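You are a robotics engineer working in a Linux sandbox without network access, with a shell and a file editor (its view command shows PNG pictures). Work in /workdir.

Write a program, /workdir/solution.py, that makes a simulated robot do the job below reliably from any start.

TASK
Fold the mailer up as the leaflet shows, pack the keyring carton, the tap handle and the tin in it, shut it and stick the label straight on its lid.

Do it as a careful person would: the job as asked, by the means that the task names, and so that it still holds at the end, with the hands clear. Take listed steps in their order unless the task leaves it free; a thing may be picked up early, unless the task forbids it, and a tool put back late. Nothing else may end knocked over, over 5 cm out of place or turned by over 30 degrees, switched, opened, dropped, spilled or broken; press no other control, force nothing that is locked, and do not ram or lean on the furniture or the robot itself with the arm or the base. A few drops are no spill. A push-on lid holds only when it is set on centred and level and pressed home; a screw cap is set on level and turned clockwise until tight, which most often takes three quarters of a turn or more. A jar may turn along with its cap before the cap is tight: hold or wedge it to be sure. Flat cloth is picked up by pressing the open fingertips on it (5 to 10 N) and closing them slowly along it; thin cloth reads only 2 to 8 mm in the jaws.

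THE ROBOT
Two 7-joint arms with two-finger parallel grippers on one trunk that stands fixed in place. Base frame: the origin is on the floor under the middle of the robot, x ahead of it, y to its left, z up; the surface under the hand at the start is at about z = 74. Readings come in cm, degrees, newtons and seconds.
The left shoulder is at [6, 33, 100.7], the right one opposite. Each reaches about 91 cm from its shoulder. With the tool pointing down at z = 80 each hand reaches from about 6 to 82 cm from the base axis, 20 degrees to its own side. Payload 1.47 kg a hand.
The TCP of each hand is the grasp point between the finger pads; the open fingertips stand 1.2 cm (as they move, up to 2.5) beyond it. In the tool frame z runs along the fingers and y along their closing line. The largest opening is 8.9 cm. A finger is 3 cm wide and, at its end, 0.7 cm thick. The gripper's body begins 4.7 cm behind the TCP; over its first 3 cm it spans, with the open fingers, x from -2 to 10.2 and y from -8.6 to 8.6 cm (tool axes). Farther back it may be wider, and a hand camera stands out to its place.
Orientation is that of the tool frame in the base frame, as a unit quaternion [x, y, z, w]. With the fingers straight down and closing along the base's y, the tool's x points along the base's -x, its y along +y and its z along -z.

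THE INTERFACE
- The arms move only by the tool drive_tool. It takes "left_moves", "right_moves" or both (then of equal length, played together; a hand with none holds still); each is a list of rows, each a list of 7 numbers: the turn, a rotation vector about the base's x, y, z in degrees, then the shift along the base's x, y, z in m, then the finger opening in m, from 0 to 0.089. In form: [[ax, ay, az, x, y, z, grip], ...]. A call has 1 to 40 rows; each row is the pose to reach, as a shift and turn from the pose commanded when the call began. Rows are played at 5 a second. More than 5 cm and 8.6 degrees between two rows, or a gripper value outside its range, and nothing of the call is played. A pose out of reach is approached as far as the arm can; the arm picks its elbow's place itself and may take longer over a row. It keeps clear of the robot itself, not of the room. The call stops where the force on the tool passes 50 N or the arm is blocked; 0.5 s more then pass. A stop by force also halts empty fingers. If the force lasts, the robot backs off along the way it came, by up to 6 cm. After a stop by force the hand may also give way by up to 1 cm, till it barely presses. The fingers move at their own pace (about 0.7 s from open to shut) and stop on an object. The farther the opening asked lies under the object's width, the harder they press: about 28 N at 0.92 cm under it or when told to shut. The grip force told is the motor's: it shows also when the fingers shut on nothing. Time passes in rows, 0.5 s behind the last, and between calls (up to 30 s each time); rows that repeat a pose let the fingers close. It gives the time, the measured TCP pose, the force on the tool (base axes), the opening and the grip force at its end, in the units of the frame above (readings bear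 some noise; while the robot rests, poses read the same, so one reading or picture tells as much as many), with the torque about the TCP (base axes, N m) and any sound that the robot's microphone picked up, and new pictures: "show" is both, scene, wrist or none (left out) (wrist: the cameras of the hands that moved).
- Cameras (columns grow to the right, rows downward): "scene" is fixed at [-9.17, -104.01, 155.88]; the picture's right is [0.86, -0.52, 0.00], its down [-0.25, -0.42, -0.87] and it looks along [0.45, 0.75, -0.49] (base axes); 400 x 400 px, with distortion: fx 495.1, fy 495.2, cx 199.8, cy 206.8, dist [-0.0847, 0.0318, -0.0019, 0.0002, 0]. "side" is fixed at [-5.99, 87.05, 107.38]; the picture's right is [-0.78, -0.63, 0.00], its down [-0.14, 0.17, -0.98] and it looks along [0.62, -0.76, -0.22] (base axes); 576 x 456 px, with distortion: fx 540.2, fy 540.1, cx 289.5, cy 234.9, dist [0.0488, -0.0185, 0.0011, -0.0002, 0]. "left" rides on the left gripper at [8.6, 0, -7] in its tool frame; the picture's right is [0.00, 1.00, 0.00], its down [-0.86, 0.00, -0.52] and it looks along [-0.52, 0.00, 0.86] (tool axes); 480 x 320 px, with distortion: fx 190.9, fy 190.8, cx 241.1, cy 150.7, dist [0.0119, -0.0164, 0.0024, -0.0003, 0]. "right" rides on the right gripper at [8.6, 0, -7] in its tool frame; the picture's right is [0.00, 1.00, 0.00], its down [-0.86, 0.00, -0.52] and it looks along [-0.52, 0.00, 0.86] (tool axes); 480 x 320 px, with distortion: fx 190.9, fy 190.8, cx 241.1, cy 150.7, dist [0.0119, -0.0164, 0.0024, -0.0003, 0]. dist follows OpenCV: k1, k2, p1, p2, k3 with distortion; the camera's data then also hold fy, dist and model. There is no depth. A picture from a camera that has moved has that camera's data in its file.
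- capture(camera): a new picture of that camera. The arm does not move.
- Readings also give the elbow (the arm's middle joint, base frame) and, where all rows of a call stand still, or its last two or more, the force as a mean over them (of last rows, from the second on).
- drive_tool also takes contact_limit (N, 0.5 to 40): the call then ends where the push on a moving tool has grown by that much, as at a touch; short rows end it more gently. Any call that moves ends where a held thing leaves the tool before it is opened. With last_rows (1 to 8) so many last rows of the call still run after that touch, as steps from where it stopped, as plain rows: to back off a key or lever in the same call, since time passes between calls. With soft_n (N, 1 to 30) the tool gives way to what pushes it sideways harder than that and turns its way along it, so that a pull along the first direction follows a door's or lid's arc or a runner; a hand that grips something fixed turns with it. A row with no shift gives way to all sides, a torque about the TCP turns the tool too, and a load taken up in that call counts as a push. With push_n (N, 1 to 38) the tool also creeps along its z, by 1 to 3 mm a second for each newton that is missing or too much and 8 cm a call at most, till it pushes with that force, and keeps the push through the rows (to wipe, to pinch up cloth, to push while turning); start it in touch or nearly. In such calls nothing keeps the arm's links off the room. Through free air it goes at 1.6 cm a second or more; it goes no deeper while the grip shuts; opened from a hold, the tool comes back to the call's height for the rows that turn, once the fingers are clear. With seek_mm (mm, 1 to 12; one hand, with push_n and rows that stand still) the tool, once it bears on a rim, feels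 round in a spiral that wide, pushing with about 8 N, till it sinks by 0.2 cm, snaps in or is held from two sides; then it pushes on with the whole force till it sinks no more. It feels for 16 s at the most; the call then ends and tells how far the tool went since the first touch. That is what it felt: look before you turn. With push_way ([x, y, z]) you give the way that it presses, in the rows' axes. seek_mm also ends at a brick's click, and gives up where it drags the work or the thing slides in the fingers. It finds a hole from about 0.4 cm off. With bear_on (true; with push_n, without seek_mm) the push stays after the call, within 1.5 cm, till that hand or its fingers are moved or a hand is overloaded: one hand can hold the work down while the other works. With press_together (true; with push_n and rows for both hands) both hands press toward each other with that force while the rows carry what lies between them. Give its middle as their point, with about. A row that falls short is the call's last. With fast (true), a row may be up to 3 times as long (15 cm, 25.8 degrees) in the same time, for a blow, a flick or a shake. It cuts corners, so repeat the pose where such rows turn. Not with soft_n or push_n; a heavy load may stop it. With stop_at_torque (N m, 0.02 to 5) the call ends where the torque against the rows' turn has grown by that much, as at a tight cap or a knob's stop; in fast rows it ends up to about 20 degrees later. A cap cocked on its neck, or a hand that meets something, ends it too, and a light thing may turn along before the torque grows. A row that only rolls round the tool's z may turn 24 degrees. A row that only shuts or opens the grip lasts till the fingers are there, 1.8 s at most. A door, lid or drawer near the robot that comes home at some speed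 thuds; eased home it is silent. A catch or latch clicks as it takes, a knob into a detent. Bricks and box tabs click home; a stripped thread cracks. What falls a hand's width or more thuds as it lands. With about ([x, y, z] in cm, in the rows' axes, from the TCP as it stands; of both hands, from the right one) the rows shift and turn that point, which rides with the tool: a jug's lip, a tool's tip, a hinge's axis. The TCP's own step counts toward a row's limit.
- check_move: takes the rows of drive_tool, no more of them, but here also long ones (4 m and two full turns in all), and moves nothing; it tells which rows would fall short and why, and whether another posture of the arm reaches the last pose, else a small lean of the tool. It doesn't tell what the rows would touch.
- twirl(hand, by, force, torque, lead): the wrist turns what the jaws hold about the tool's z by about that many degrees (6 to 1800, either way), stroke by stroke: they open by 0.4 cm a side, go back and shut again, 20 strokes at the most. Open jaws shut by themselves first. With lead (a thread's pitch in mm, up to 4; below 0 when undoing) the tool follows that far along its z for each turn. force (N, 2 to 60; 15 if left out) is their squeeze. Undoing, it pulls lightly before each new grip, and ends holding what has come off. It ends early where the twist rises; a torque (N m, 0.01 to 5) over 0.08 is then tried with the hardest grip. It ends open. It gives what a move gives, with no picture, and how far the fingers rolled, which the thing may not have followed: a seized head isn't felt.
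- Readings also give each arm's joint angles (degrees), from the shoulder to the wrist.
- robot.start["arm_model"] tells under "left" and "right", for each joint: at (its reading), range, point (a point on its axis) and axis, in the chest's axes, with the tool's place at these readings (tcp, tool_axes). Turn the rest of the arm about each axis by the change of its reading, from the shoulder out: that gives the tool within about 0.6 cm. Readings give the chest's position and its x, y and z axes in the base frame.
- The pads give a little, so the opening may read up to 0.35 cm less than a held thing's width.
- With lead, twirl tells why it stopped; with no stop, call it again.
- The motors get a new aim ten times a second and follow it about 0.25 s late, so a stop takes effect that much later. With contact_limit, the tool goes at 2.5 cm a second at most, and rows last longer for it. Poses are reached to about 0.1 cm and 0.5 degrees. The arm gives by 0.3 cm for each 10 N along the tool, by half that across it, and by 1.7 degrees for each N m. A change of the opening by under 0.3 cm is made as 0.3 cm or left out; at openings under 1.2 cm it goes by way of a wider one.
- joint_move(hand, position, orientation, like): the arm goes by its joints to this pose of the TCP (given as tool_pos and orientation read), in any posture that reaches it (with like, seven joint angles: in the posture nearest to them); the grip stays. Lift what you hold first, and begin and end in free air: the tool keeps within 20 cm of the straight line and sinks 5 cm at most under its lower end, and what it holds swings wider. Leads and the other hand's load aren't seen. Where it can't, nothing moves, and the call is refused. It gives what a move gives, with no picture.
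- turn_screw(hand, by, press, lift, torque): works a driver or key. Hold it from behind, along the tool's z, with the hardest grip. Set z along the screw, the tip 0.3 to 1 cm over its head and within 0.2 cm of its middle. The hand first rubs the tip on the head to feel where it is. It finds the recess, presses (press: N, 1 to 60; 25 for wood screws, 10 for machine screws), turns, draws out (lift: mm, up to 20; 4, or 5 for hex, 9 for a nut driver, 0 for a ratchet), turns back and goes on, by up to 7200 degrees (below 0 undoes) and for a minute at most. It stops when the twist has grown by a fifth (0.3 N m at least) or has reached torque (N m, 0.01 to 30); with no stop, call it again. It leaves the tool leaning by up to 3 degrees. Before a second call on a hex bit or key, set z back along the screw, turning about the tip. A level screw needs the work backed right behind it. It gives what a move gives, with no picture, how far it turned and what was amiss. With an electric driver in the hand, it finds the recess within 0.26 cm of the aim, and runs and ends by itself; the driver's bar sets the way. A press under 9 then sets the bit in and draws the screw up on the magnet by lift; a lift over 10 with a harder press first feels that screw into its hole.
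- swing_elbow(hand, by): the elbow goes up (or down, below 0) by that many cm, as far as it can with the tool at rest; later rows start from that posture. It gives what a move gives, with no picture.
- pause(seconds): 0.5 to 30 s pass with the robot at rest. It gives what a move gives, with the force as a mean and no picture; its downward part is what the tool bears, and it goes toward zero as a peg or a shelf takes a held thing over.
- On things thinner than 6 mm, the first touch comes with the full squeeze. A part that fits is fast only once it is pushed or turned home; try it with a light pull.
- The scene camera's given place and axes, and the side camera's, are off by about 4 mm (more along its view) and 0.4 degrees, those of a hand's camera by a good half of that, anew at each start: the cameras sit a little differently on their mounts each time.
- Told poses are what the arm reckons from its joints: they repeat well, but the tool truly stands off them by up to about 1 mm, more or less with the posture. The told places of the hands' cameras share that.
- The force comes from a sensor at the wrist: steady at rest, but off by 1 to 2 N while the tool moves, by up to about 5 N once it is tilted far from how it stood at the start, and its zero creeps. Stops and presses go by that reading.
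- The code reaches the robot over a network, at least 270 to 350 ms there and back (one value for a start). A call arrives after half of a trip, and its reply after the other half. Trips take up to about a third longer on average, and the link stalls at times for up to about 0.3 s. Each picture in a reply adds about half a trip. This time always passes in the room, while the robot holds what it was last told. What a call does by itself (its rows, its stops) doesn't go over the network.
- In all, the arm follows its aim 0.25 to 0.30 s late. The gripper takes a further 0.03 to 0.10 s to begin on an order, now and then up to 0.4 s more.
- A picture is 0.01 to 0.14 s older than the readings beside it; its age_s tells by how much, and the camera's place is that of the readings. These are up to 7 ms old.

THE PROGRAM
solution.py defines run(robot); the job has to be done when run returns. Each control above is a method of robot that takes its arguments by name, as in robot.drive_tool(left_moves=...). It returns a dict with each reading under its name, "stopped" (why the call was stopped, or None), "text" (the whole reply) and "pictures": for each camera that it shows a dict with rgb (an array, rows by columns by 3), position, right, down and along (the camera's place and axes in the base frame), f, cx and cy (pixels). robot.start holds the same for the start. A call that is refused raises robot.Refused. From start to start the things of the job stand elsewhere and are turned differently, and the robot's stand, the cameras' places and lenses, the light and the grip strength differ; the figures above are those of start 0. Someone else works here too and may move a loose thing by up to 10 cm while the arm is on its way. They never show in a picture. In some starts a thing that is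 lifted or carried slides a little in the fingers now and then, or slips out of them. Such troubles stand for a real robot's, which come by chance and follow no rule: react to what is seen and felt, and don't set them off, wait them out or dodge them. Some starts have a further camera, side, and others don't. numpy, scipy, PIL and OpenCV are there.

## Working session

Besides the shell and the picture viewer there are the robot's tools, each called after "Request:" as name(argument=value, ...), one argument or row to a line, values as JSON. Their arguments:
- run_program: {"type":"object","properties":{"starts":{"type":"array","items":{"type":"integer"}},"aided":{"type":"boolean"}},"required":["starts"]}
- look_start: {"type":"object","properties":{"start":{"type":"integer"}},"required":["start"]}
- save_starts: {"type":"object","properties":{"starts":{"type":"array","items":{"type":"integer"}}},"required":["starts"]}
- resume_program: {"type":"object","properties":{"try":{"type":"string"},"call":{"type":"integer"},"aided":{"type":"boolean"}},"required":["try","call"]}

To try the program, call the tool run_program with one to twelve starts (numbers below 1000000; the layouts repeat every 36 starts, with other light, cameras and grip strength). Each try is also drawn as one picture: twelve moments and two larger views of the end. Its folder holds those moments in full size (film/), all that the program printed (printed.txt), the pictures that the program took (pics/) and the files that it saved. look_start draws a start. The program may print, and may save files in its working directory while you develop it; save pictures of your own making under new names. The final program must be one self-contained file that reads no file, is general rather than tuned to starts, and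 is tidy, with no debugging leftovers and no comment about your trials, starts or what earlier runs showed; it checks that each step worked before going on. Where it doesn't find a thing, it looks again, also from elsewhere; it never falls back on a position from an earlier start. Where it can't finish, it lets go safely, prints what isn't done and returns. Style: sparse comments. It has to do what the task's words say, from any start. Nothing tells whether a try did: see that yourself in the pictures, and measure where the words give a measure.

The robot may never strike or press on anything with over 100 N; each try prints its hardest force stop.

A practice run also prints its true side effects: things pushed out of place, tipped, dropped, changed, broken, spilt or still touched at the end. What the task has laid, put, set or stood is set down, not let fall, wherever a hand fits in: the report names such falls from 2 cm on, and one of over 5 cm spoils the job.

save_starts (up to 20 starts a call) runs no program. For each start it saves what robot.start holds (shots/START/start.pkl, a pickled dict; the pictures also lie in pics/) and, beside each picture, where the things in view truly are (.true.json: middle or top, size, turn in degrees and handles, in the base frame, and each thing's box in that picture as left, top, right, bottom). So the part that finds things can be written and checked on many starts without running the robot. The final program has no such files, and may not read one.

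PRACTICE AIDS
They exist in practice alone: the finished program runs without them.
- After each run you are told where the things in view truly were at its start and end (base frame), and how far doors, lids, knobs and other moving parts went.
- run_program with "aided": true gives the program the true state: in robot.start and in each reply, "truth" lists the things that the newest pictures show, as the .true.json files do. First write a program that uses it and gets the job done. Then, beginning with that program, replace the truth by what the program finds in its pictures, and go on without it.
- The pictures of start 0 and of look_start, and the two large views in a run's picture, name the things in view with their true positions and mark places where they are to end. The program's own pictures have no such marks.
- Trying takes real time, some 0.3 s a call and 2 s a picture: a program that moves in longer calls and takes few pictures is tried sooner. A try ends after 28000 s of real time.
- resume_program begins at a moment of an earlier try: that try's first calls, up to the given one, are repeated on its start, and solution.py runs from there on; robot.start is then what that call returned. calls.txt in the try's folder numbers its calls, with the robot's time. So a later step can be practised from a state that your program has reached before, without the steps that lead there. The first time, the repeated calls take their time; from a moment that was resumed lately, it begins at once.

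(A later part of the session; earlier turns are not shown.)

```bash
cd /workdir && grep -E "Trouble|STOP|held_off|roll_side" runs/075_*/log.txt | cut -c1-200 | head -100
```

```text
runs/075_start196/log.txt:298   STOP stopped in row 3 (right hand): the held thing left the tool [-1.0, 1.0, 5.0] [-0.0, -0.0, -0.0]
runs/075_start196/log.txt:568 Trouble: SABOTAGE
runs/075_start196/log.txt:570   roll_side R 0,-2,1 [LFE0 LBE89 ROW90 RWT36 RIW11 RFE92 RBE90] -1,0,2 [LFE0 ROW90 RWT83 RIW10 RFE92 RBE90] 0,0,1 [LFE0 LBE89 ROW83 RWT83 RIW8 RFE92 RBE89] 0,0,1 [LFE0 LB
runs/075_start196/log.txt:615 Trouble: the hand came down on the side
runs/075_start196/log.txt:618   roll_side R 1,0,0 [RWT52 RIW23 RFE89 RBE88] 0,0,1 [ROW76 RWT64 RIW28 RFE89 RBE88] 0,0,0 [ROW80 RWT71 RIW32 RFE89 RBE88] 0,0,1 [ROW37 RWT60 RIW28 RFE89 RBE88] 0,-3,3 [RO
runs/075_start196/log.txt:672   STOP stopped in row 3 (right hand): the held thing left the tool [-1.0, 0.0, 2.0] [-0.0, -0.0, 1.0]
runs/075_start196/log.txt:674   STOP stopped in row 7 (right hand): the held thing left the tool [-1.0, 0.0, 0.0] [0.0, -0.0, 1.0]
runs/075_start196/log.txt:776 Trouble: SABOTAGE
runs/075_start196/log.txt:779   roll_side L 0,1,1 [LWT36 LIW10]
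runs/075_start196/log.txt:833   roll_side L 0,0,0 [LOW63 LWT24 LIW2] -2,3,3 [LOW90 LWT66 LIW8] -1,1,2 [LOW90 LWT82 LIW9] 0,0,1 [LOW84 LWT80 LIW8] 0,0,1 [LOW85 LWT81 LIW39]
runs/075_start196/log.txt:878   held_off -0.2 1.00
runs/075_start196/log.txt:952   held_off -0.0 0.96
runs/075_start221/log.txt:286   STOP stopped in row 4 (right hand): the held thing left the tool [-1.0, 1.0, 5.0] [0.0, -0.0, -1.0]
runs/075_start221/log.txt:544 Trouble: SABOTAGE
runs/075_start221/log.txt:546   roll_side R 0,-1,1 [ROW90 RWT32 RIW14 RBE90] 1,1,2 [ROW90 RWT80 RIW13 RBE90] 0,0,1 [ROW84 RWT80 RIW10 RBE89] -1,0,1 [ROW85 RWT80 RIW40 RBE89]
runs/075_start221/log.txt:588 Trouble: the hand came down on the side
runs/075_start221/log.txt:590   roll_side R 0,0,1 [RWT52 RIW22] 0,0,1 [ROW77 RWT63 RIW26] 0,0,1 [ROW88 RWT68 RIW28] 0,0,0 [ROW40 RWT57 RIW25] 0,-6,10 [ROW28 RWT105 RIW19 RBE92]
runs/075_start221/log.txt:714 Trouble: SABOTAGE
runs/075_start221/log.txt:717   roll_side L 0,1,1 [L0 LWT33 LIW12]
runs/075_start221/log.txt:765   roll_side L 0,0,0 [LOW62 LIW3 LFE89] 1,3,2 [LOW90 LWT67 LIW8] -1,1,1 [L0 LOW90 LWT82 LIW9] 0,0,1 [LOW84 LWT81 LIW8 LFE89] -1,0,1 [LOW85 LWT79 LIW41 LFE89]
runs/075_start221/log.txt:809   held_off -0.0 1.00
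runs/075_start221/log.txt:884   held_off -0.0 0.98
runs/075_start222/log.txt:557 Trouble: SABOTAGE
runs/075_start222/log.txt:559   roll_side R 0,-2,1 [ROW90 RWT36 RIW12 RFE92 RBE90] 1,0,2 [ROW90 RWT82 RIW12 RFE92 RBE90] 0,0,1 [ROW85 RWT81 RIW8 RFE92 RBE89] 0,0,1 [ROW86 RWT84 RIW35 RFE91 RBE89]
runs/075_start222/log.txt:605 Trouble: the hand came down on the side
runs/075_start222/log.txt:608   roll_side R 0,-1,0 [RWT52 RIW18] -1,-1,1 [ROW79 RWT63 RIW22] 0,-1,1 [ROW89 RWT70 RIW24 RBE89] 0,0,0 [ROW45 RWT55 RIW20] 1,-7,10 [ROW33 RWT105 RIW17 RFE96 RBE95]
runs/075_start222/log.txt:734 Trouble: SABOTAGE
runs/075_start222/log.txt:738   roll_side L 0,2,1 [L0 LWT34 LIW12]
runs/075_start222/log.txt:786   roll_side L 0,0,0 [LOW60 LWT17 LIW2 LFE92] 0,3,1 [LOW90 LWT33 LIW8 LFE92] 0,0,2 [L0 LOW90 LWT82 LIW10 LFE92] 0,0,1 [LOW84 LWT81 LIW8 LFE92] 0,0,1 [LOW85 LWT82 LIW38]
runs/075_start222/log.txt:831   held_off -0.1 1.00
runs/075_start222/log.txt:913   held_off 0.1 0.88
runs/075_start224/log.txt:237   STOP stopped in row 3 (left hand): the held thing left the tool [1.0, -0.0, 0.0] [0.0, -0.0, -0.0]
runs/075_start224/log.txt:510 Trouble: SABOTAGE
runs/075_start224/log.txt:512   roll_side L 0,2,1 [LOW90 LWT33 LIW12 LFE94 LBE90 RBE90] 0,-1,2 [LOW90 LWT82 LIW11 LFE94 LBE90 RBE90] 0,0,1 [LOW85 LWT80 LIW8 LFE94 LBE89 RBE90] -1,0,1 [LOW85 LWT82 LIW3
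runs/075_start224/log.txt:556 Trouble: the hand came down on the side
runs/075_start224/log.txt:558   roll_side L 0,0,0 [LWT50 LIW20 RBE90] 0,0,1 [LOW80 LWT62 LIW23 RBE90] 0,0,1 [LOW88 LWT69 LIW27 RBE90] 0,0,0 [LWT53 LIW22 RBE90] 0,9,13 [LOW34 LWT107 LIW14 LFE93 RBE90]
runs/075_start224/log.txt:600   STOP stopped in row 9 (left hand): the held thing left the tool [0.0, 0.0, -1.0] [-1.0, -1.0, 2.0]
runs/075_start224/log.txt:690 Trouble: SABOTAGE
runs/075_start224/log.txt:694   roll_side R 0,-2,1 [RWT33 RIW12]
runs/075_start224/log.txt:738   roll_side R 0,0,0 [ROW64 RWT23 RIW2] 0,1,2 [ROW90 RWT68 RIW8] 0,0,1 [L0 ROW90 RWT82 RIW9] 0,1,0 [ROW85 RWT80 RIW8] 0,1,1 [ROW85 RWT81 RIW39]
runs/075_start224/log.txt:738   STOP stopped in row 8 (right hand): the held thing left the tool [1.0, 0.0, 0.0] [1.0, -2.0, 1.0]
runs/075_start224/log.txt:787   held_off -0.1 1.00
runs/075_start224/log.txt:865   held_off -0.0 0.80
runs/075_start240/log.txt:173   STOP stopped in row 4 (right hand): the held thing left the tool [-1.0, 1.0, 4.0] [-0.0, -0.0, -0.0]
runs/075_start240/log.txt:422 Trouble: SABOTAGE
runs/075_start240/log.txt:424   roll_side R 0,-2,0 [L1 ROW90 RWT36 RIW12 RBE90] 0,-1,1 [L1 ROW90 RWT82 RIW11 RBE90] -1,0,1 [L1 ROW84 RWT82 RIW9] 0,0,1 [ROW85 RWT83 RIW36 RBE89]
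runs/075_start240/log.txt:466 Trouble: the hand came down on the side
runs/075_start240/log.txt:468   roll_side R 0,-1,1 [RWT56 RIW19] -1,-1,1 [L1 ROW80 RWT63 RIW23] 0,0,0 [L1 ROW88 RWT70 RIW25] 0,0,0 [L1 ROW42 RWT60 RIW22] -1,-7,11 [ROW30 RWT104 RIW20 RBE90]
runs/075_start240/log.txt:509   STOP stopped in row 9 (right hand): the held thing left the tool [0.0, 1.0, 1.0] [-0.0, -1.0, -1.0]
runs/075_start240/log.txt:600 Trouble: SABOTAGE
runs/075_start240/log.txt:603   roll_side L -1,1,0 [LWT31 LIW14]
runs/075_start240/log.txt:651   roll_side L 0,0,0 [LOW59 LWT14 LIW4] 0,3,0 [LOW90 LWT29 LIW11] -1,0,1 [LOW90 LWT79 LIW12] 0,0,1 [LOW84 LWT78 LIW11] 0,0,2 [LOW84 LWT76]
runs/075_start240/log.txt:699   held_off -0.1 1.00
runs/075_start240/log.txt:777   held_off 0.1 0.82
runs/075_start241/log.txt:489 Trouble: SABOTAGE
runs/075_start241/log.txt:492   roll_side R 1,-2,0 [L1 ROW90 RWT32 RIW12 RFE90] 1,0,1 [L1 ROW90 RWT81 RIW11 RFE90] 0,0,1 [L1 ROW85 RWT82 RIW8 RFE89] 0,0,1 [ROW86 RWT86 RIW35 RFE89]
runs/075_start241/log.txt:535 Trouble: the hand came down on the side
runs/075_start241/log.txt:537   roll_side R 0,-1,0 [RWT50 RIW18 RFE89] 0,-1,0 [L1 ROW78 RWT65 RIW23 RFE89] 1,0,1 [L1 ROW89 RWT71 RIW25 RFE89] 0,0,0 [L1 RWT47 RIW19 RFE89] 0,-8,12g6.3 [ROW37 RWT110 RIW
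runs/075_start241/log.txt:669 Trouble: SABOTAGE
runs/075_start241/log.txt:672   roll_side L 0,2,0 [L0 LWT35 LIW12]
runs/075_start241/log.txt:725   roll_side L 0,0,0 [LOW63 LIW2] 0,3,2 [LOW90 LWT60 LIW9] 1,0,2 [L0 LOW90 LWT82 LIW9] 0,0,1 [LOW85 LWT81 LIW8] 0,0,1 [LOW86 LWT84 LIW35]
runs/075_start241/log.txt:774   held_off -0.1 1.00
runs/075_start241/log.txt:860   held_off 0.3 0.84
runs/075_start242/log.txt:309   STOP stopped in row 4 (right hand): the held thing left the tool [-1.0, 2.0, 3.0] [-0.0, 0.0, -1.0]
runs/075_start242/log.txt:598 Trouble: SABOTAGE
runs/075_start242/log.txt:600   roll_side R -1,-2,0 [LFE0 LBE92 ROW90 RWT33 RIW11 RFE91 RBE90] 0,0,1 [LFE0 LBE92 ROW90 RWT82 RIW11 RFE91 RBE90] 0,0,1 [LFE0 LBE92 ROW83 RWT83 RIW9 RFE91 RBE89] 0,0,1 [L
runs/075_start242/log.txt:749 Trouble: SABOTAGE
runs/075_start242/log.txt:753   roll_side L 0,2,0 [L0 LWT35 LIW11]
runs/075_start242/log.txt:801   roll_side L 0,1,0 [LOW63 LWT25 LIW2 LFE91] 0,2,2 [LOW90 LWT69 LIW8 LFE91] 0,0,1 [L0 LOW90 LWT82 LIW9 LFE91] 0,0,1 [LOW82 LWT83 LIW8 LFE91] 0,1,2 [LOW83 LWT68 LFE91]
runs/075_start242/log.txt:852   held_off -0.5 1.00
runs/075_start242/log.txt:956   held_off -0.0 0.93
runs/075_start243/log.txt:217   STOP stopped in row 3 (right hand): the held thing left the tool [-1.0, 1.0, 3.0] [-0.0, 0.0, -0.0]
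runs/075_start243/log.txt:487 Trouble: SABOTAGE
runs/075_start243/log.txt:489   roll_side R -1,-1,1 [ROW90 RWT35 RIW12 RFE92 RBE90] 0,1,2 [ROW90 RWT81 RIW12 RFE92 RBE90] 0,0,1 [ROW85 RWT81 RIW8 RFE92 RBE89] 0,0,2 [ROW86 RWT84 RIW34 RFE92 RBE89]
runs/075_start243/log.txt:534 Trouble: the hand came down on the side
runs/075_start243/log.txt:536   roll_side R 0,0,1 [RWT50 RIW16] 0,0,1 [ROW82 RWT62 RIW18 RBE88] 0,0,1 [ROW90 RWT72 RIW22 RBE89] 0,0,0 [RWT48 RIW16] 2,-7,11 [ROW38 RWT110 RIW9 RFE92 RBE92]
runs/075_start243/log.txt:673 Trouble: SABOTAGE
runs/075_start243/log.txt:676   roll_side L -1,1,1 [LWT35 LIW11]
runs/075_start243/log.txt:726   roll_side L 0,0,0 [LOW62 LWT22 LIW3] 0,1,3 [LOW90 LWT65 LIW8] 0,1,2 [L0 LOW90 LWT83 LIW9] -1,0,1 [LOW85 LWT81 LIW8 LBE89] 0,0,1 [LOW86 LWT81 LIW41 LBE89]
runs/075_start243/log.txt:726   STOP stopped in row 3 (left hand): the held thing left the tool [-0.0, 0.0, 0.0] [-1.0, 1.0, -0.0]
runs/075_start243/log.txt:729   STOP stopped in row 1 (left hand): the held thing left the tool [-0.0, 0.0, 0.0] [-1.0, 1.0, -0.0]
runs/075_start243/log.txt:779   held_off -0.1 1.00
runs/075_start243/log.txt:818 Trouble: the tin is not between the fingers
runs/075_start243/log.txt:894   held_off -0.0 0.92
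runs/075_start244/log.txt:60 Trouble: there was nothing to press on
runs/075_start244/log.txt:606 Trouble: SABOTAGE
runs/075_start244/log.txt:608   roll_side R 0,-2,1 [ROW90 RWT34 RIW11 RBE90] 0,0,2 [ROW90 RWT82 RIW12] 0,0,1 [ROW85 RWT81 RIW8] 0,-1,1 [ROW86 RWT86 RIW34]
runs/075_start244/log.txt:652 Trouble: the hand came down on the side
runs/075_start244/log.txt:655   roll_side R 0,0,0 [RWT49 RIW17] 0,0,1 [ROW80 RWT62 RIW20] 0,0,1 [ROW90 RWT71 RIW23] 0,0,0 [RWT47 RIW18] 1,-7,10 [ROW36 RWT109 RIW10]
runs/075_start244/log.txt:690   STOP stopped in row 9 (right hand): the held thing left the tool [-1.0, 0.0, 2.0] [1.0, -0.0, 0.0]
runs/075_start244/log.txt:779 Trouble: SABOTAGE
runs/075_start244/log.txt:782   roll_side L 0,1,1 [L0 LWT36 LIW12]
runs/075_start244/log.txt:828   roll_side L 0,0,0 [LOW60 LWT18 LIW2] 0,3,1 [LOW90 LWT34 LIW8] 1,0,2 [L0 LOW90 LWT80 LIW10] 0,0,1 [LOW85 LWT80 LIW8 LBE89] 0,0,1 [LOW86 LWT86 LIW33 LBE89]
runs/075_start244/log.txt:828   STOP stopped in row 8 (left hand): the held thing left the tool [0.0, -0.0, 1.0] [0.0, -1.0, 2.0]
runs/075_start244/log.txt:882   held_off -0.2 1.00
runs/075_start244/log.txt:956   held_off -0.1 0.89
runs/075_start245/log.txt:502 Trouble: SABOTAGE
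runs/075_start245/log.txt:504   roll_side L 1,2,0 [L1 LOW90 LWT37 LIW11 LFE90] 0,1,1 [L1 LOW90 LWT82 LIW11 LFE90] 0,0,1 [L1 LOW83 LWT84 LIW9 LFE90] 0,1,0 [LOW85 LWT78 LIW41 LFE90]
runs/075_start245/log.txt:552 Trouble: the hand came down on the side
runs/075_start245/log.txt:554   roll_side L 0,2,1 [LWT56 LIW23 LFE90] 0,1,0 [LOW78 LWT64 LIW28 LFE90] 0,1,0 [LOW83 LWT70 LIW30 LFE90] 0,1,0 [LOW38 LWT60 LIW27 LFE90] 0,2,1 [BW84 LOW23 LWT100 LIW37 LFE
```

```bash
cd /workdir && cp src/*.py keep/v075/ && wc -l src/*.py && cat build.py && python3 build.py && wc solution.py && python3 -m pyflakes solution.py 2>&1 | head
```

```text
  158 src/a_core.py
  150 src/b_arms.py
  146 src/c_mailer.py
  410 src/d_eyes.py
  390 src/e_moves.py
  130 src/f_layout.py
  500 src/g_job.py
 1884 total
import sys,glob,re
parts=[re.sub(r'^from [a-z]_\w+ import \*\n','',open(f).read(),flags=re.M).strip('\n') for f in sorted(glob.glob('/workdir/src/[a-z]_*.py'))]
text='\n\n\n'.join(parts)+'\n'
if len(sys.argv)>1: text+='\n\n'+f'DEV={dict(a.split("=") for a in sys.argv[2:])!r}\n'+open('/workdir/devtail.py').read()
open('/workdir/solution.py','w').write(text); compile(text,'solution.py','exec'); print(len(text.split('\n')),'lines')
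1878 lines
 1877 12581 96515 solution.py
python3.13: No module named pyflakes
```

```bash
cd /workdir && sed -n 1,520p solution.py
```

```text
"""Folds a cardboard mailer, packs three things in it, shuts it and labels it.

Lengths are in cm and angles in degrees. The mailer's frame has its origin under the middle of the base,
u toward the lid, v to the left and h up. s is 1 for the left hand or side and -1 for the right.
"""
import re
from collections import Counter
from contextlib import suppress
from dataclasses import dataclass
from functools import partial

import cv2
import numpy as np
from scipy.spatial.transform import Rotation as Rot

TABLE = 74.0
HAND = {1: 'left', -1: 'right'}
SHOULDER = {1: np.array([6, 33]), -1: np.array([6, -33])}
DOWN = Rot.from_quat([0, 1, 0, 0])
UP = np.array([0, 0, 1.0])
CARD = 0.27
HALF_U, HALF_V, EAR_V, WALL = 5.15, 9.33, 9.0, 6.83
OUTER, TOP, INNER, LID, FLAP = 6.79, 0.7, 6.58, 9.94, 6.08


class Trouble(Exception):
    """A move went wrong; the step may be tried again."""


class Unfinished(Exception):
    """The job can't go on."""


def rx(d): return Rot.from_euler('x', d, degrees=True)
def ry(d): return Rot.from_euler('y', d, degrees=True)
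def rz(d): return Rot.from_euler('z', d, degrees=True)
def cos(d): return np.cos(np.radians(d))
def sin(d): return np.sin(np.radians(d))
def ray(d): return np.array([cos(d), sin(d)])
def bearing(d): return np.degrees(np.arctan2(d[1], d[0]))
def norm(d): return np.linalg.norm(d, axis=-1)
def wrap(d, period=360): return (d + period / 2) % period - period / 2
def ramp(x, x0, x1, y0, y1): return float(np.interp(x, [x0, x1], [y0, y1]))
def not_within(x, low, high): return x < low or x > high


def tool(s, lean=0, roll=0, pitch=0):
    """Hand s leans to its own side and (pitch) to the robot; roll 0 has the camera in front, 90 inward."""
    return ry(-pitch) * rx(-s * lean) * rz(s * roll) * DOWN


def tip_length(grip):
    return float(np.interp(grip, [0, 3, 6, 7.5, 8.9], [2.45, 2.47, 2.08, 1.72, 1.2]))


class Frame:
    def __init__(self, origin, yaw, z=TABLE):
        self.o = np.array([origin[0], origin[1], z], float)
        self.yaw = yaw
        self.R = rz(yaw)

    def at(self, p): return self.o + self.R.apply(p)
    def local(self, p): return self.R.inv().apply(np.asarray(p, float) - self.o)

    def tip(self, p, R, grip=0, x=0, y=0):
        """The pose that puts the point (x, y) of the fingertips' plane at p."""
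        R = self.R * R
        return self.at(p) - R.apply([x, y, tip_length(grip)]), R, grip


def backed(pose, by):
    return pose[0] - pose[1].apply([0, 0, by]), pose[1], pose[2]


def between(a, b, step=4.0, turn=8.4, count=None):
    """Poses from a (left out) to b."""
    spin = (b[1] * a[1].inv()).as_rotvec()
    count = count or max(1, int(np.ceil(max(norm(b[0] - a[0]) / step, np.degrees(norm(spin)) / turn) - 1e-6)))
    return [(a[0] + (b[0] - a[0]) * t, Rot.from_rotvec(spin * t) * a[1], a[2] + (b[2] - a[2]) * t)
            for t in np.arange(1, count + 1) / count]


def rolling(a, b):
    """The two straight ways from pose a to pose b: rolling the short way round, and the long way."""
    def split(R):
        z = R.apply(UP)
        axis = np.cross(-UP, z)
        tilt = axis / max(norm(axis), 1e-9) * np.arccos(np.clip(-z[2], -1, 1))
        return tilt, bearing(Rot.from_rotvec(-tilt).apply(R.apply([-1, 0, 0])))
    (tilt0, roll0), (tilt1, roll1) = split(a[1]), split(b[1])
    short, ways = wrap(roll1 - roll0), []
    for turn in (short, short - np.copysign(360, short)):
        count = int(max(norm(b[0] - a[0]) / 4.5, np.hypot(turn, np.degrees(norm(tilt1 - tilt0))) / 8)) + 1
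        ways.append([(a[0] + (b[0] - a[0]) * t, Rot.from_rotvec(tilt0 + (tilt1 - tilt0) * t) * rz(roll0 + turn * t) * DOWN,
                      a[2] + (b[2] - a[2]) * t) for t in np.arange(1, count + 1) / count])
    return ways


class Chain:
    """An arm's kinematics, for many postures at once. Like the robot, it follows the tool with the least joint motion."""

    def __init__(self, s, model, chest):
        self.s, self.at, self.limits = s, np.array(model['at']), np.array(model['range'])
        self.points, self.axes = np.array(model['point']) + chest, np.array(model['axis'])
        self.tcp, self.turn = np.array(model['tcp']) + chest, np.array(model['tool_axes']).T
        self.feeder, self.shunned = np.zeros(2), []
        self.skew = [np.cross(np.eye(3), a / norm(a)) for a in self.axes]
        self.seeds = np.random.default_rng(0).uniform([-90, -50, -90, 60, -130, 20, -180], [90, 60, 90, 140, 130, 120, 180], (160, 7))

    def place(self, q):
        """The tool's position and axes, the joints' points and the Jacobian."""
        M, t, points, axes = np.tile(np.eye(3), (len(q), 1, 1)), np.zeros((len(q), 3)), [], []
        for p, a, K, by in zip(self.points, self.axes, self.skew, np.radians(q - self.at).T[..., None, None]):
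            points.append(M @ p + t)
            axes.append(M @ a)
            M = M @ (np.eye(3) + np.sin(by) * K + (1 - np.cos(by)) * (K @ K))
            t = points[-1] - M @ p
        p, points, axes = M @ self.tcp + t, np.stack(points, 1), np.stack(axes, 1)
        return p, M @ self.turn, points, np.concatenate([np.cross(axes, p[:, None] - points) / 25, axes], 2)

    def reach(self, q, pose, steps=6):
        goal = pose[1].as_matrix()
        for step in range(steps + 1):
            p, M, points, J = self.place(q)
            error = np.c_[(pose[0] - p) / 25, Rot.from_matrix(goal @ M.transpose(0, 2, 1)).as_rotvec()]
            there, square = norm(error) < 4e-3, J.transpose(0, 2, 1) @ J + 1e-4 * np.eye(6)
            if there.all() or step == steps:
                return q, there, points, square
            change = (J @ np.linalg.solve(square, error[..., None]))[..., 0]
            q = q + np.degrees(change * np.minimum(1, 0.4 / (np.abs(change).max(1, keepdims=True) + 1e-9)))

    def postures(self, pose):
        q, there, *_ = self.reach(self.seeds, pose, 25)
        return wrap(q[there])

    def follow(self, q, way):
        """How much room each posture keeps along the way, about in degrees.

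        That is to the stops, singular places, the trunk, the table, the feeder and postures in which the arm got stuck before.
        """
        room = np.full(len(q), 90.0)
        for pose in way:
            alive = room > -60
            if not alive.any():
                break
            before = q[alive]
            now, there, points, square = self.reach(before, pose)
            elbow, wrist = points[:, 3], points[:, 5]
            floor = TABLE + np.interp(norm(wrist[:, :2] - self.feeder), [13, 19], [6, 0])
            room[alive] = np.min([
                room[alive], (now - self.limits[:, 0]).min(1), (self.limits[:, 1] - now).min(1), np.where(there, 90, -90),
                now[:, 3] - 30, 2 * (168 - now[:, 3]), 35 - np.abs(now - before).max(1),
                110 * np.sqrt(np.linalg.eigvalsh(square)[:, 0]) - 3,
                2 * (elbow[:, 2] - TABLE - 18), 2 * (self.s * elbow[:, 1] - 12), 4 * (wrist[:, 2] - floor - 10.5),
                *(np.abs(now - bad).max(1) - 10 for bad in self.shunned[-6:])], 0)
            q = q.copy()
            q[alive] = now
        return room


class Arms:
    def __init__(self, robot):
        self.robot, self.last, self.loaded = robot, robot.start, False
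        self.chains = {s: Chain(s, robot.start['arm_model'][HAND[s]], robot.start['chest position']) for s in HAND}
        self.cmd = {s: (*self.pose(s), min(8.9, self.opening(s))) for s in HAND}
        self.heard, self.zero = '', {s: 0 for s in HAND}

    def pose(self, s): return np.array(self.last[HAND[s] + '_tool_pos'], float), Rot.from_quat(self.last[HAND[s] + '_orientation'])
    def force(self, s): return np.array(self.last[HAND[s] + '_ft_force'], float) - self.zero[s]
    def tare(self, s): self.zero[s] += self.force(s)
    def opening(self, s): return float(self.last[HAND[s] + '_opening'])
    def joints(self, s): return np.array([self.last[HAND[s] + '_joint angles']], float)
    def sync(self, s): self.cmd[s] = (*self.pose(s), self.cmd[s][2])

    def shifted(self, s, d, grip=None):
        p, R, g = self.cmd[s]
        return p + d, R, g if grip is None else grip

    def rows(self, way, s, step, turn):
        return [row for a, b in zip([self.cmd[s], *way], way) for row in between(a, b, step, turn)]

    def send(self, rows, **options):
        """Plays as many of the hands' rows as go in one call. Returns how far it came, and whether that was short."""
        moves = {HAND[s] + '_moves': [[*np.degrees((R * self.cmd[s][1].inv()).as_rotvec()).tolist(), *((p - self.cmd[s][0]) / 100).tolist(),
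                                       float(np.clip(g / 100, 0, 0.089))] for p, R, g in way[:40]] for s, way in rows.items()}
        self.last = self.robot.drive_tool(**moves, **options)
        stopped, text = self.last['stopped'], self.last['text']
        self.heard += ' '.join(re.findall('heard: (.*)', text))
        cut = re.search(r'(?:stopped in|out of reach.*?) row (\d+)', stopped or text)
        for s, way in rows.items():
            done = min(int(cut.group(1)) if cut else 40, len(way))
            self.cmd[s] = way[done - 1]
        for s in HAND if stopped else rows if cut or 'push_n' in options else ():
            self.sync(s)
        return done, bool(stopped or cut)

    def go(self, s, way, step=4.5, turn=8.4, dwell=0, **options):
        """Drives hand s through [(position, rotation, opening), ...]; False where it ended at the touch asked for."""
        rows = self.rows(way, s, step, turn) + [way[-1]] * dwell
        while rows:
            other = self.cmd[-s]
            done, short = self.send({s: rows}, **options)
            aim, rows, stopped = rows[done - 1], rows[done:], self.last['stopped']
            if stopped:
                if 'as much as was asked' in stopped:
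                    return False
                if 'blocked' in stopped:
                    self.chains[s].shunned.append(self.joints(s))
                if self.loaded or 'left the tool' not in stopped:
                    raise Trouble(stopped)
                if norm(other[0] - self.cmd[-s][0]) > 0.1:
                    self.go(-s, [other])
                rows = [aim, *rows]
            elif short and (norm(self.cmd[s][0] - aim[0]) > 1 or (self.cmd[s][1] * aim[1].inv()).magnitude() > 0.1):
                self.chains[s].shunned.append(self.joints(s))
                raise Trouble(f'the {HAND[s]} arm fell short')
            if short:
                rows = self.rows(rows, s, step, turn)
        return True

    def together(self, rows, **options):
        """Drives the hands through their rows in step."""
        for k in range(0, max(map(len, rows.values())), 40):
            if self.send({s: way[k:] for s, way in rows.items()}, **options)[1]:
                raise Trouble(self.last['stopped'] or 'an arm fell short')

    def room(self, s, way):
        chain = self.chains[s]
        return chain.follow(chain.postures(way[0]), way).max(initial=-90)

    def lead_in(self, s, way):
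        """The better of the two straight ways to the way's first pose, and the room that the arm keeps through both."""
        leads = rolling(self.cmd[s], way[0])
        rooms = [self.chains[s].follow(self.joints(s), lead + way)[0] for lead in leads]
        pick = int(rooms[0] + 3 < min(rooms[1], 10))
        return leads[pick], rooms[pick]

    def change_posture(self, s, pose, joints):
        with suppress(Trouble):
            self.go(s, [self.shifted(s, UP * max(TABLE + 31 - self.cmd[s][0][2], 0), pose[2])])
        with suppress(self.robot.Refused):
            self.last = self.robot.joint_move(hand=HAND[s], position=pose[0].tolist(), orientation=pose[1].as_quat().tolist(),
                                              like=joints.tolist())
            wanted, reached = self.chains[s].place(np.r_[[joints], self.joints(s)])[2][:, 3, 2]
            if wanted < reached - 1.5:
                self.last = self.robot.swing_elbow(hand=HAND[s], by=float(wanted - reached))
            self.sync(s)

    def prepare(self, s, way, park):
        """Brings the hand, which is in free air, to the way's first pose, in a posture from which the arm can follow the rest.

        The posture is changed, where that is needed, at park.
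        """
        if norm(self.pose(s)[0] - self.cmd[s][0]) > 0.25:
            self.sync(s)  # a push leaves the robot's aim off the measured pose
        chain, there = self.chains[s], (park, *way[0][1:])
        lead, room = self.lead_in(s, way)
        if room < 6:
            postures = chain.postures(there)
            rooms = chain.follow(postures, between(there, way[0]) + way)
            merits = np.minimum(rooms, 16) - 0.02 * np.abs(postures - self.joints(s)).sum(1)
            for _ in range(4):
                hopeful = np.flatnonzero(rooms > room + 3)
                if room >= 6 or not len(hopeful):
                    break
                best = hopeful[merits[hopeful].argmax()]
                rooms[np.abs(postures - postures[best]).max(1) < 15] = -np.inf
                self.change_posture(s, there, postures[best])
                lead, room = self.lead_in(s, way)
        self.go(s, lead)


class Rehearsal(Arms):
    """Stands in for the arms and only notes the poses asked of one hand."""

    def __init__(self, arms, s):
        self.cmd, self.s, self.loaded, self.way = dict(arms.cmd), s, False, []

    def pose(self, s): return self.cmd[s][:2]
    def force(self, s): return np.full(3, np.nan)
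    def tare(self, s): pass
    def opening(self, s): return np.nan

    def go(self, s, way, **_):
        if s == self.s:
            self.cmd[s] = self.cmd[s] if self.way else way[0]
            self.way += self.rows(way, s, 4.5, 8.4)
        self.cmd[s] = way[-1]
        return True

    def together(self, rows, **_):
        for s, way in rows.items():
            self.go(s, way[::3] + way[-1:])


def away_from(pose):
    p, R, grip = backed(pose, 6)
    return [(p, R, grip), (np.r_[p[:2], max(p[2], TABLE + 19)], R, grip)]


def rehearse(arms, B, s, stages):
    """The poses that the stages lead the hand through, coming and going along its own axis."""
    stand_in = Rehearsal(arms, s)
    for stage in stages:
        stage(stand_in, B, s)
    way = stand_in.way
    return [backed(way[0], 8), backed(way[0], 4), *way, backed(way[-1], 3), *away_from(way[-1])]


def mirrored(half): return half + [(u, -v) for u, v in half[::-1]]


def make_panels():
    """name: (parent, point on the crease, outward direction, outline), all as the blank lies flat."""
    panels = {
        'base': (None, None, None, mirrored([(-5.15, 9.33), (5.15, 9.33)])),
        'front': ('base', (-5.15, 0), (-1, 0), mirrored([(-5.15, 9), (-11.98, 9), (-11.98, 1), (-11.25, 0.7), (-10.98, 0.01)])),
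        'back': ('base', (5.15, 0), (1, 0), mirrored([(5.15, 9), (11.98, 9)])),
        'lid': ('back', (11.98, 0), (1, 0), mirrored([(11.98, 8.22), (21.92, 8.22)])),
        'flap': ('lid', (21.92, 0), (1, 0), mirrored([(21.92, 7.8), (26.2, 7.8), (27.47, 7.27), (28, 6)]))}
    for s in HAND:
        def add(name, parent, v, outline):
            panels[name, s] = parent, (0, s * v), (0, s), [(a, s * b) for a, b in outline]
        add('outer', 'base', 9.33, [(-5.15, 9.33), (5.15, 9.33), (5.15, 16.12), (-5.15, 16.12)])
        add('top', ('outer', s), 16.12, [(-4.8, 16.12), (4.8, 16.12), (4.8, 16.82), (-4.8, 16.82)])
        add('inner', ('top', s), 16.82, [(-4.8, 16.82), (4.8, 16.82), (4.5, 23.4), (-4.5, 23.4)])
        for name, e in (('front', -1), ('back', 1)):
            add(name + ' ear', name, 9, [(e * 5.5, 9), (e * 11.65, 9), (e * 11.65, 11.2), (e * 10.3, 13.6), (e * 5.5, 13.6)])
        add('wing', 'lid', 8.22, [(12.1, 8.22), (21, 8.22), (19, 14.1), (16.3, 14.1), (15, 12.7), (13.5, 11)])
    return panels


PANELS = make_panels()
CREASES = list(PANELS)[1:]
SLOT = {name: 3 + k for k, name in enumerate(CREASES)}
WALLS = ['front', 'back'] + [(name, s) for name in ('outer', 'top', 'inner', 'front ear', 'back ear') for s in HAND]
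BLANK = [panel[3] for panel in PANELS.values()]


class Box(Frame):
    """The mailer's frame and the angles of its creases, from its state: x, y and yaw, then the angles of CREASES."""

    def __init__(self, state):
        super().__init__(state[:2], state[2])
        self.angles = dict(zip(CREASES, state[3:]))


class Plan:
    """A raster of a level area: cell (i, j) lies at corner + (i, j) * cell."""

    def __init__(self, corner, size, cell):
        self.corner, self.cell = np.array(corner, float), cell
        self.shape = tuple(int(n / cell) + 1 for n in size)

    def points(self, z):
        grid = np.moveaxis(np.indices(self.shape), 0, -1) * self.cell + self.corner
        return np.dstack([grid, np.full(self.shape, z)])

    def paint(self, outlines):
        raster = np.zeros(self.shape, np.uint8)
        for k, outline in enumerate(outlines):
            corners = (np.array(outline)[:, 1::-1] - self.corner[::-1]) / self.cell
            cv2.fillPoly(raster, [np.round(16 * corners).astype(np.int32)], k + 1, shift=4)
        return raster

    def gaps(self, outlines):
        """The distance of each cell from the outlines; below zero inside them."""
        return self.distances(self.paint(outlines) > 0)

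    def distances(self, cells):
        out, within = (np.minimum(cv2.distanceTransform(part.astype(np.uint8), cv2.DIST_L2, 5), 1e3) for part in (~cells, cells))
        return self.cell * (out - within)

    def index(self, points):
        index = np.clip((points[..., :2] - self.corner) / self.cell + 0.5, 0, np.array(self.shape) - 1).astype(int)
        return index[..., 0], index[..., 1]

    def read(self, raster, points): return raster[self.index(points)]

    def marked(self, points):
        """The cells that a cloud of points covers."""
        cells = np.zeros(self.shape, np.uint8)
        cells[self.index(points)] = 1
        return cv2.morphologyEx(cells, cv2.MORPH_CLOSE, np.ones((9, 9))) > 0


def rim(outline, spacing):
    """Points along an outline, and the outward direction at each."""
    corners = np.array(outline, float)
    sides = np.roll(corners, -1, 0) - corners
    sense = np.sign(np.sum(corners[:, 0] * sides[:, 1] - corners[:, 1] * sides[:, 0]))
    rows = [[*(a + d * (k + 0.5) / n), *(sense * d[::-1] * [1, -1] / norm(d))]
            for a, d, n in zip(corners, sides, np.round(norm(sides) / spacing).astype(int)) for k in range(n)]
    return np.hsplit(np.reshape(rows, (-1, 4)), 2)


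def rectangle(u0, u1, v0, v1): return [(u0, v0), (u1, v0), (u1, v1), (u0, v1)]


SHEET = Plan((-13, -25), (42, 50), 0.05)
OWNER = SHEET.paint(BLANK)


class Mailer:
    """The mailer's shape in a given state."""

    def __init__(self):
        rims = [rim(outline, 0.8) for outline in BLANK]
        self.panel = np.concatenate([np.full(len(points), k) for k, (points, _) in enumerate(rims)])
        self.flat, self.outward = (np.concatenate(part) for part in zip(*rims))
        self.cut = SHEET.read(OWNER, self.flat + 0.17 * self.outward) == 0
        self.rings = [np.linspace(outline, np.roll(outline, -1, 0), 4, False, axis=1).reshape(-1, 2) for outline in BLANK]

    def places(self, state):
        """For each panel, the turn and shift that take the flat blank's middle plane to where it stands."""
        places = {'base': (rz(state[2]).as_matrix(), np.array([*state[:2], TABLE + CARD / 2]))}
        axes = np.cross([(*PANELS[name][2], 0) for name in CREASES], UP)
        for name, turn in zip(CREASES, Rot.from_rotvec(axes * np.radians(state[3:])[:, None]).as_matrix()):
            (M, t), point = places[PANELS[name][0]], np.array([*PANELS[name][1], 0.0])
            places[name] = M @ turn, t + M @ (point - turn @ point)
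        return [np.array(part) for part in zip(*places.values())]

    def faces(self, state):
        return [t + ring @ M[:, :2].T for M, t, ring in zip(*self.places(state), self.rings)]

    def edges(self, state, eye):
        """Points on the edges of the faces turned to the eye, with the directions along and off the edge."""
        M, t = (part[self.panel] for part in self.places(state))
        points, outward, face = t + np.einsum('nij,nj->ni', M[..., :2], self.flat), np.einsum('nij,nj->ni', M[..., :2], self.outward), M[..., 2]
        side = np.sign(np.sum((eye - points) * face, 1))[:, None]
        return points + side * face * CARD / 2, np.cross(face, outward), outward

    def depths(self, state, eye, points):
        """Where the sight lines through the points meet each panel, as parts of the way to the point."""
        M, t = self.places(state)
        start, way = np.einsum('ki,kij->kj', eye - t, M), np.einsum('ni,kij->nkj', points - eye, M)
        part = (np.sign(start[:, 2]) * CARD / 2 - start[:, 2]) / np.where(way[..., 2] == 0, 1e-9, way[..., 2])
        met = SHEET.read(OWNER, start + part[..., None] * way) == np.arange(1, len(M) + 1)
        return np.where(met & (part > 0), part, np.inf)

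    def telling(self, state, eye):
        """Which edge points end a green face, as seen from the eye: on the outline, and on brown cuts within it."""
        points, along, outward = self.edges(state, eye)
        sight = (points - eye) / norm(points - eye)[:, None]
        across = np.cross(along, sight)
        broad = np.sum(across * outward, 1)
        across *= (np.sign(broad) / np.maximum(norm(across), 1e-6))[:, None]
        seen = self.depths(state, eye, points - 0.2 * outward).min(1) > 1 - 0.15 / norm(points - eye)
        beyond = self.depths(state, eye, points + 0.45 * across).min(1)
        seen &= (np.abs(broad) > 0.2) & (beyond > 1 - 0.5 / norm(points - eye))
        outline = seen & np.isinf(beyond)
        return outline, seen & ~outline & self.cut & (np.sum(sight * outward, 1) < -0.45)


def block(x, y, z): return np.array([(a, b, c) for a in x for b in y for c in z], float)


def hand_solids(opening):
    """The gripper with its camera, as the corners of convex pieces in the tool's frame."""
    half, tip = opening / 2, tip_length(opening)
    parts = [block((-2.2, 3.9), (-5.5, 5.5), (-4.5, -7.5)), block((-5.9, 3.9), (-5.5, 5.5), (-7.5, -14)),
             block((3.9, 10.4), (-2.4, 2.4), (-6.3, -13))]
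    for e in (1, -1):
        knuckle = block((-1.7, 1.7), (e * (half - 0.2), e * (half + 1.5)), (tip - 4.3,))
        parts.append(np.r_[knuckle, block((-1.7, 1.7), (e * (half - 0.2), e * (half + 0.9)), (tip + 0.15,))])
        parts.append(np.r_[knuckle, block((-2.1, 2.1), (0, e * (6.2 + 0.58 * half)), (tip - 6.3, -7))])
    return parts


def robot_solids(arms):
    solids = []
    for s in HAND:
        p, R = arms.pose(s)
        solids += [p + R.apply(part) for part in hand_solids(arms.opening(s))]
        joints = arms.chains[s].place(arms.joints(s))[2][0]
        bones = [joints[0] - 30 * UP, joints[0], joints[3], joints[5], joints[6] - R.apply([0, 0, 9]), p - R.apply([0, 0, 17])]
        for a, b, r in zip(bones, bones[1:], (7, 7, 6, 5.5, 4.5)):
            ball = np.r_[block(*[(-r, r)] * 3) * 0.65, 1.1 * r * np.eye(3), -1.1 * r * np.eye(3)]
            solids += [np.r_[a + (b - a) * t + ball, a + (b - a) * (t + 0.25) + ball] for t in (0, 0.25, 0.5, 0.75)]
    return solids


def lookup(image, pixels, outside=0.0):
    shape, pixels = pixels.shape[:-1], pixels.reshape(-1, 2).astype(np.float32)
    padded = np.r_[pixels, np.zeros((1024 - len(pixels) % 1024, 2), np.float32)].reshape(-1, 1024, 2)
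    values = cv2.remap(image, padded, None, cv2.INTER_LINEAR, borderValue=(outside,) * 4)
    return values.reshape(-1, *image.shape[2:])[:len(pixels)].reshape(shape + image.shape[2:])


def colour_cast(rgb):
    """How many pixels show the green card, and the gains that give it its true hue."""
    smooth = cv2.blur(rgb.astype(np.float32), (5, 5)) + 1
    r, g, b = np.moveaxis(np.log(smooth), -1, 0)
    card = cv2.erode(((2 * g - r - b > 0.4) & (g > np.maximum(r, b) + 0.05) & (g > 3.5)).astype(np.uint8), np.ones((9, 9))) > 0
    if card.sum() < 300:
        return 0, 1
    return card.sum(), (CARD_HUE / np.median(smooth[card] / smooth[card][:, 1:2], 0)).astype(np.float32)


class View:
    """A picture. mount is the camera's error, shared by its pictures: a shift and a turn in its own axes."""

    def __init__(self, name, picture, mount, gains, solids):
        self.name, self.mount, self.eye = name, mount, np.array(picture['position'], float)
        self.axes = np.array([picture[k] for k in ('right', 'down', 'along')], float)
        self.focal, self.middle = np.array([picture['f'], picture.get('fy', picture['f'])]), np.array([picture['cx'], picture['cy']]) - 0.5
        self.scale = (max(self.eye[2] - TABLE, 20) / picture['f']) ** 2
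        self.lens = picture.get('dist', np.zeros(5))
        self.rgb = cv2.GaussianBlur(picture['rgb'].astype(np.float32) * gains, (0, 0), 0.6)
        r, g, b = np.moveaxis(self.rgb, -1, 0)
        self.tint = g - r
        self.green = np.clip(np.minimum(g - r, 2 * (g - b)) / (g + r + 20) / 0.1 - 0.4, 0, 1)
        self.robot = np.full(r.shape, 1e3, np.float32)
        for depth, solid in sorted(((norm(solid - self.eye).min(), solid) for solid in solids), key=lambda d: -d[0]):
            if ((solid - self.eye) @ self.axes[2]).min() > 0.8:
                cv2.fillConvexPoly(self.robot, cv2.convexHull(np.round(self.project(solid)).astype(np.int32)), float(depth))
        self.robot = cv2.erode(self.robot, np.ones((5, 5)))
        self.votes = (2 * self.green - 1) * (self.robot > 900)
        brown = cv2.morphologyEx((r - g) / (r + g + 20), cv2.MORPH_TOPHAT, np.ones((11, 11)))
        self.cuts = cv2.GaussianBlur(cv2.dilate(np.clip(brown / 0.1 - 0.5, 0, 1), np.ones((5, 5))), (0, 0), 1.2)
```

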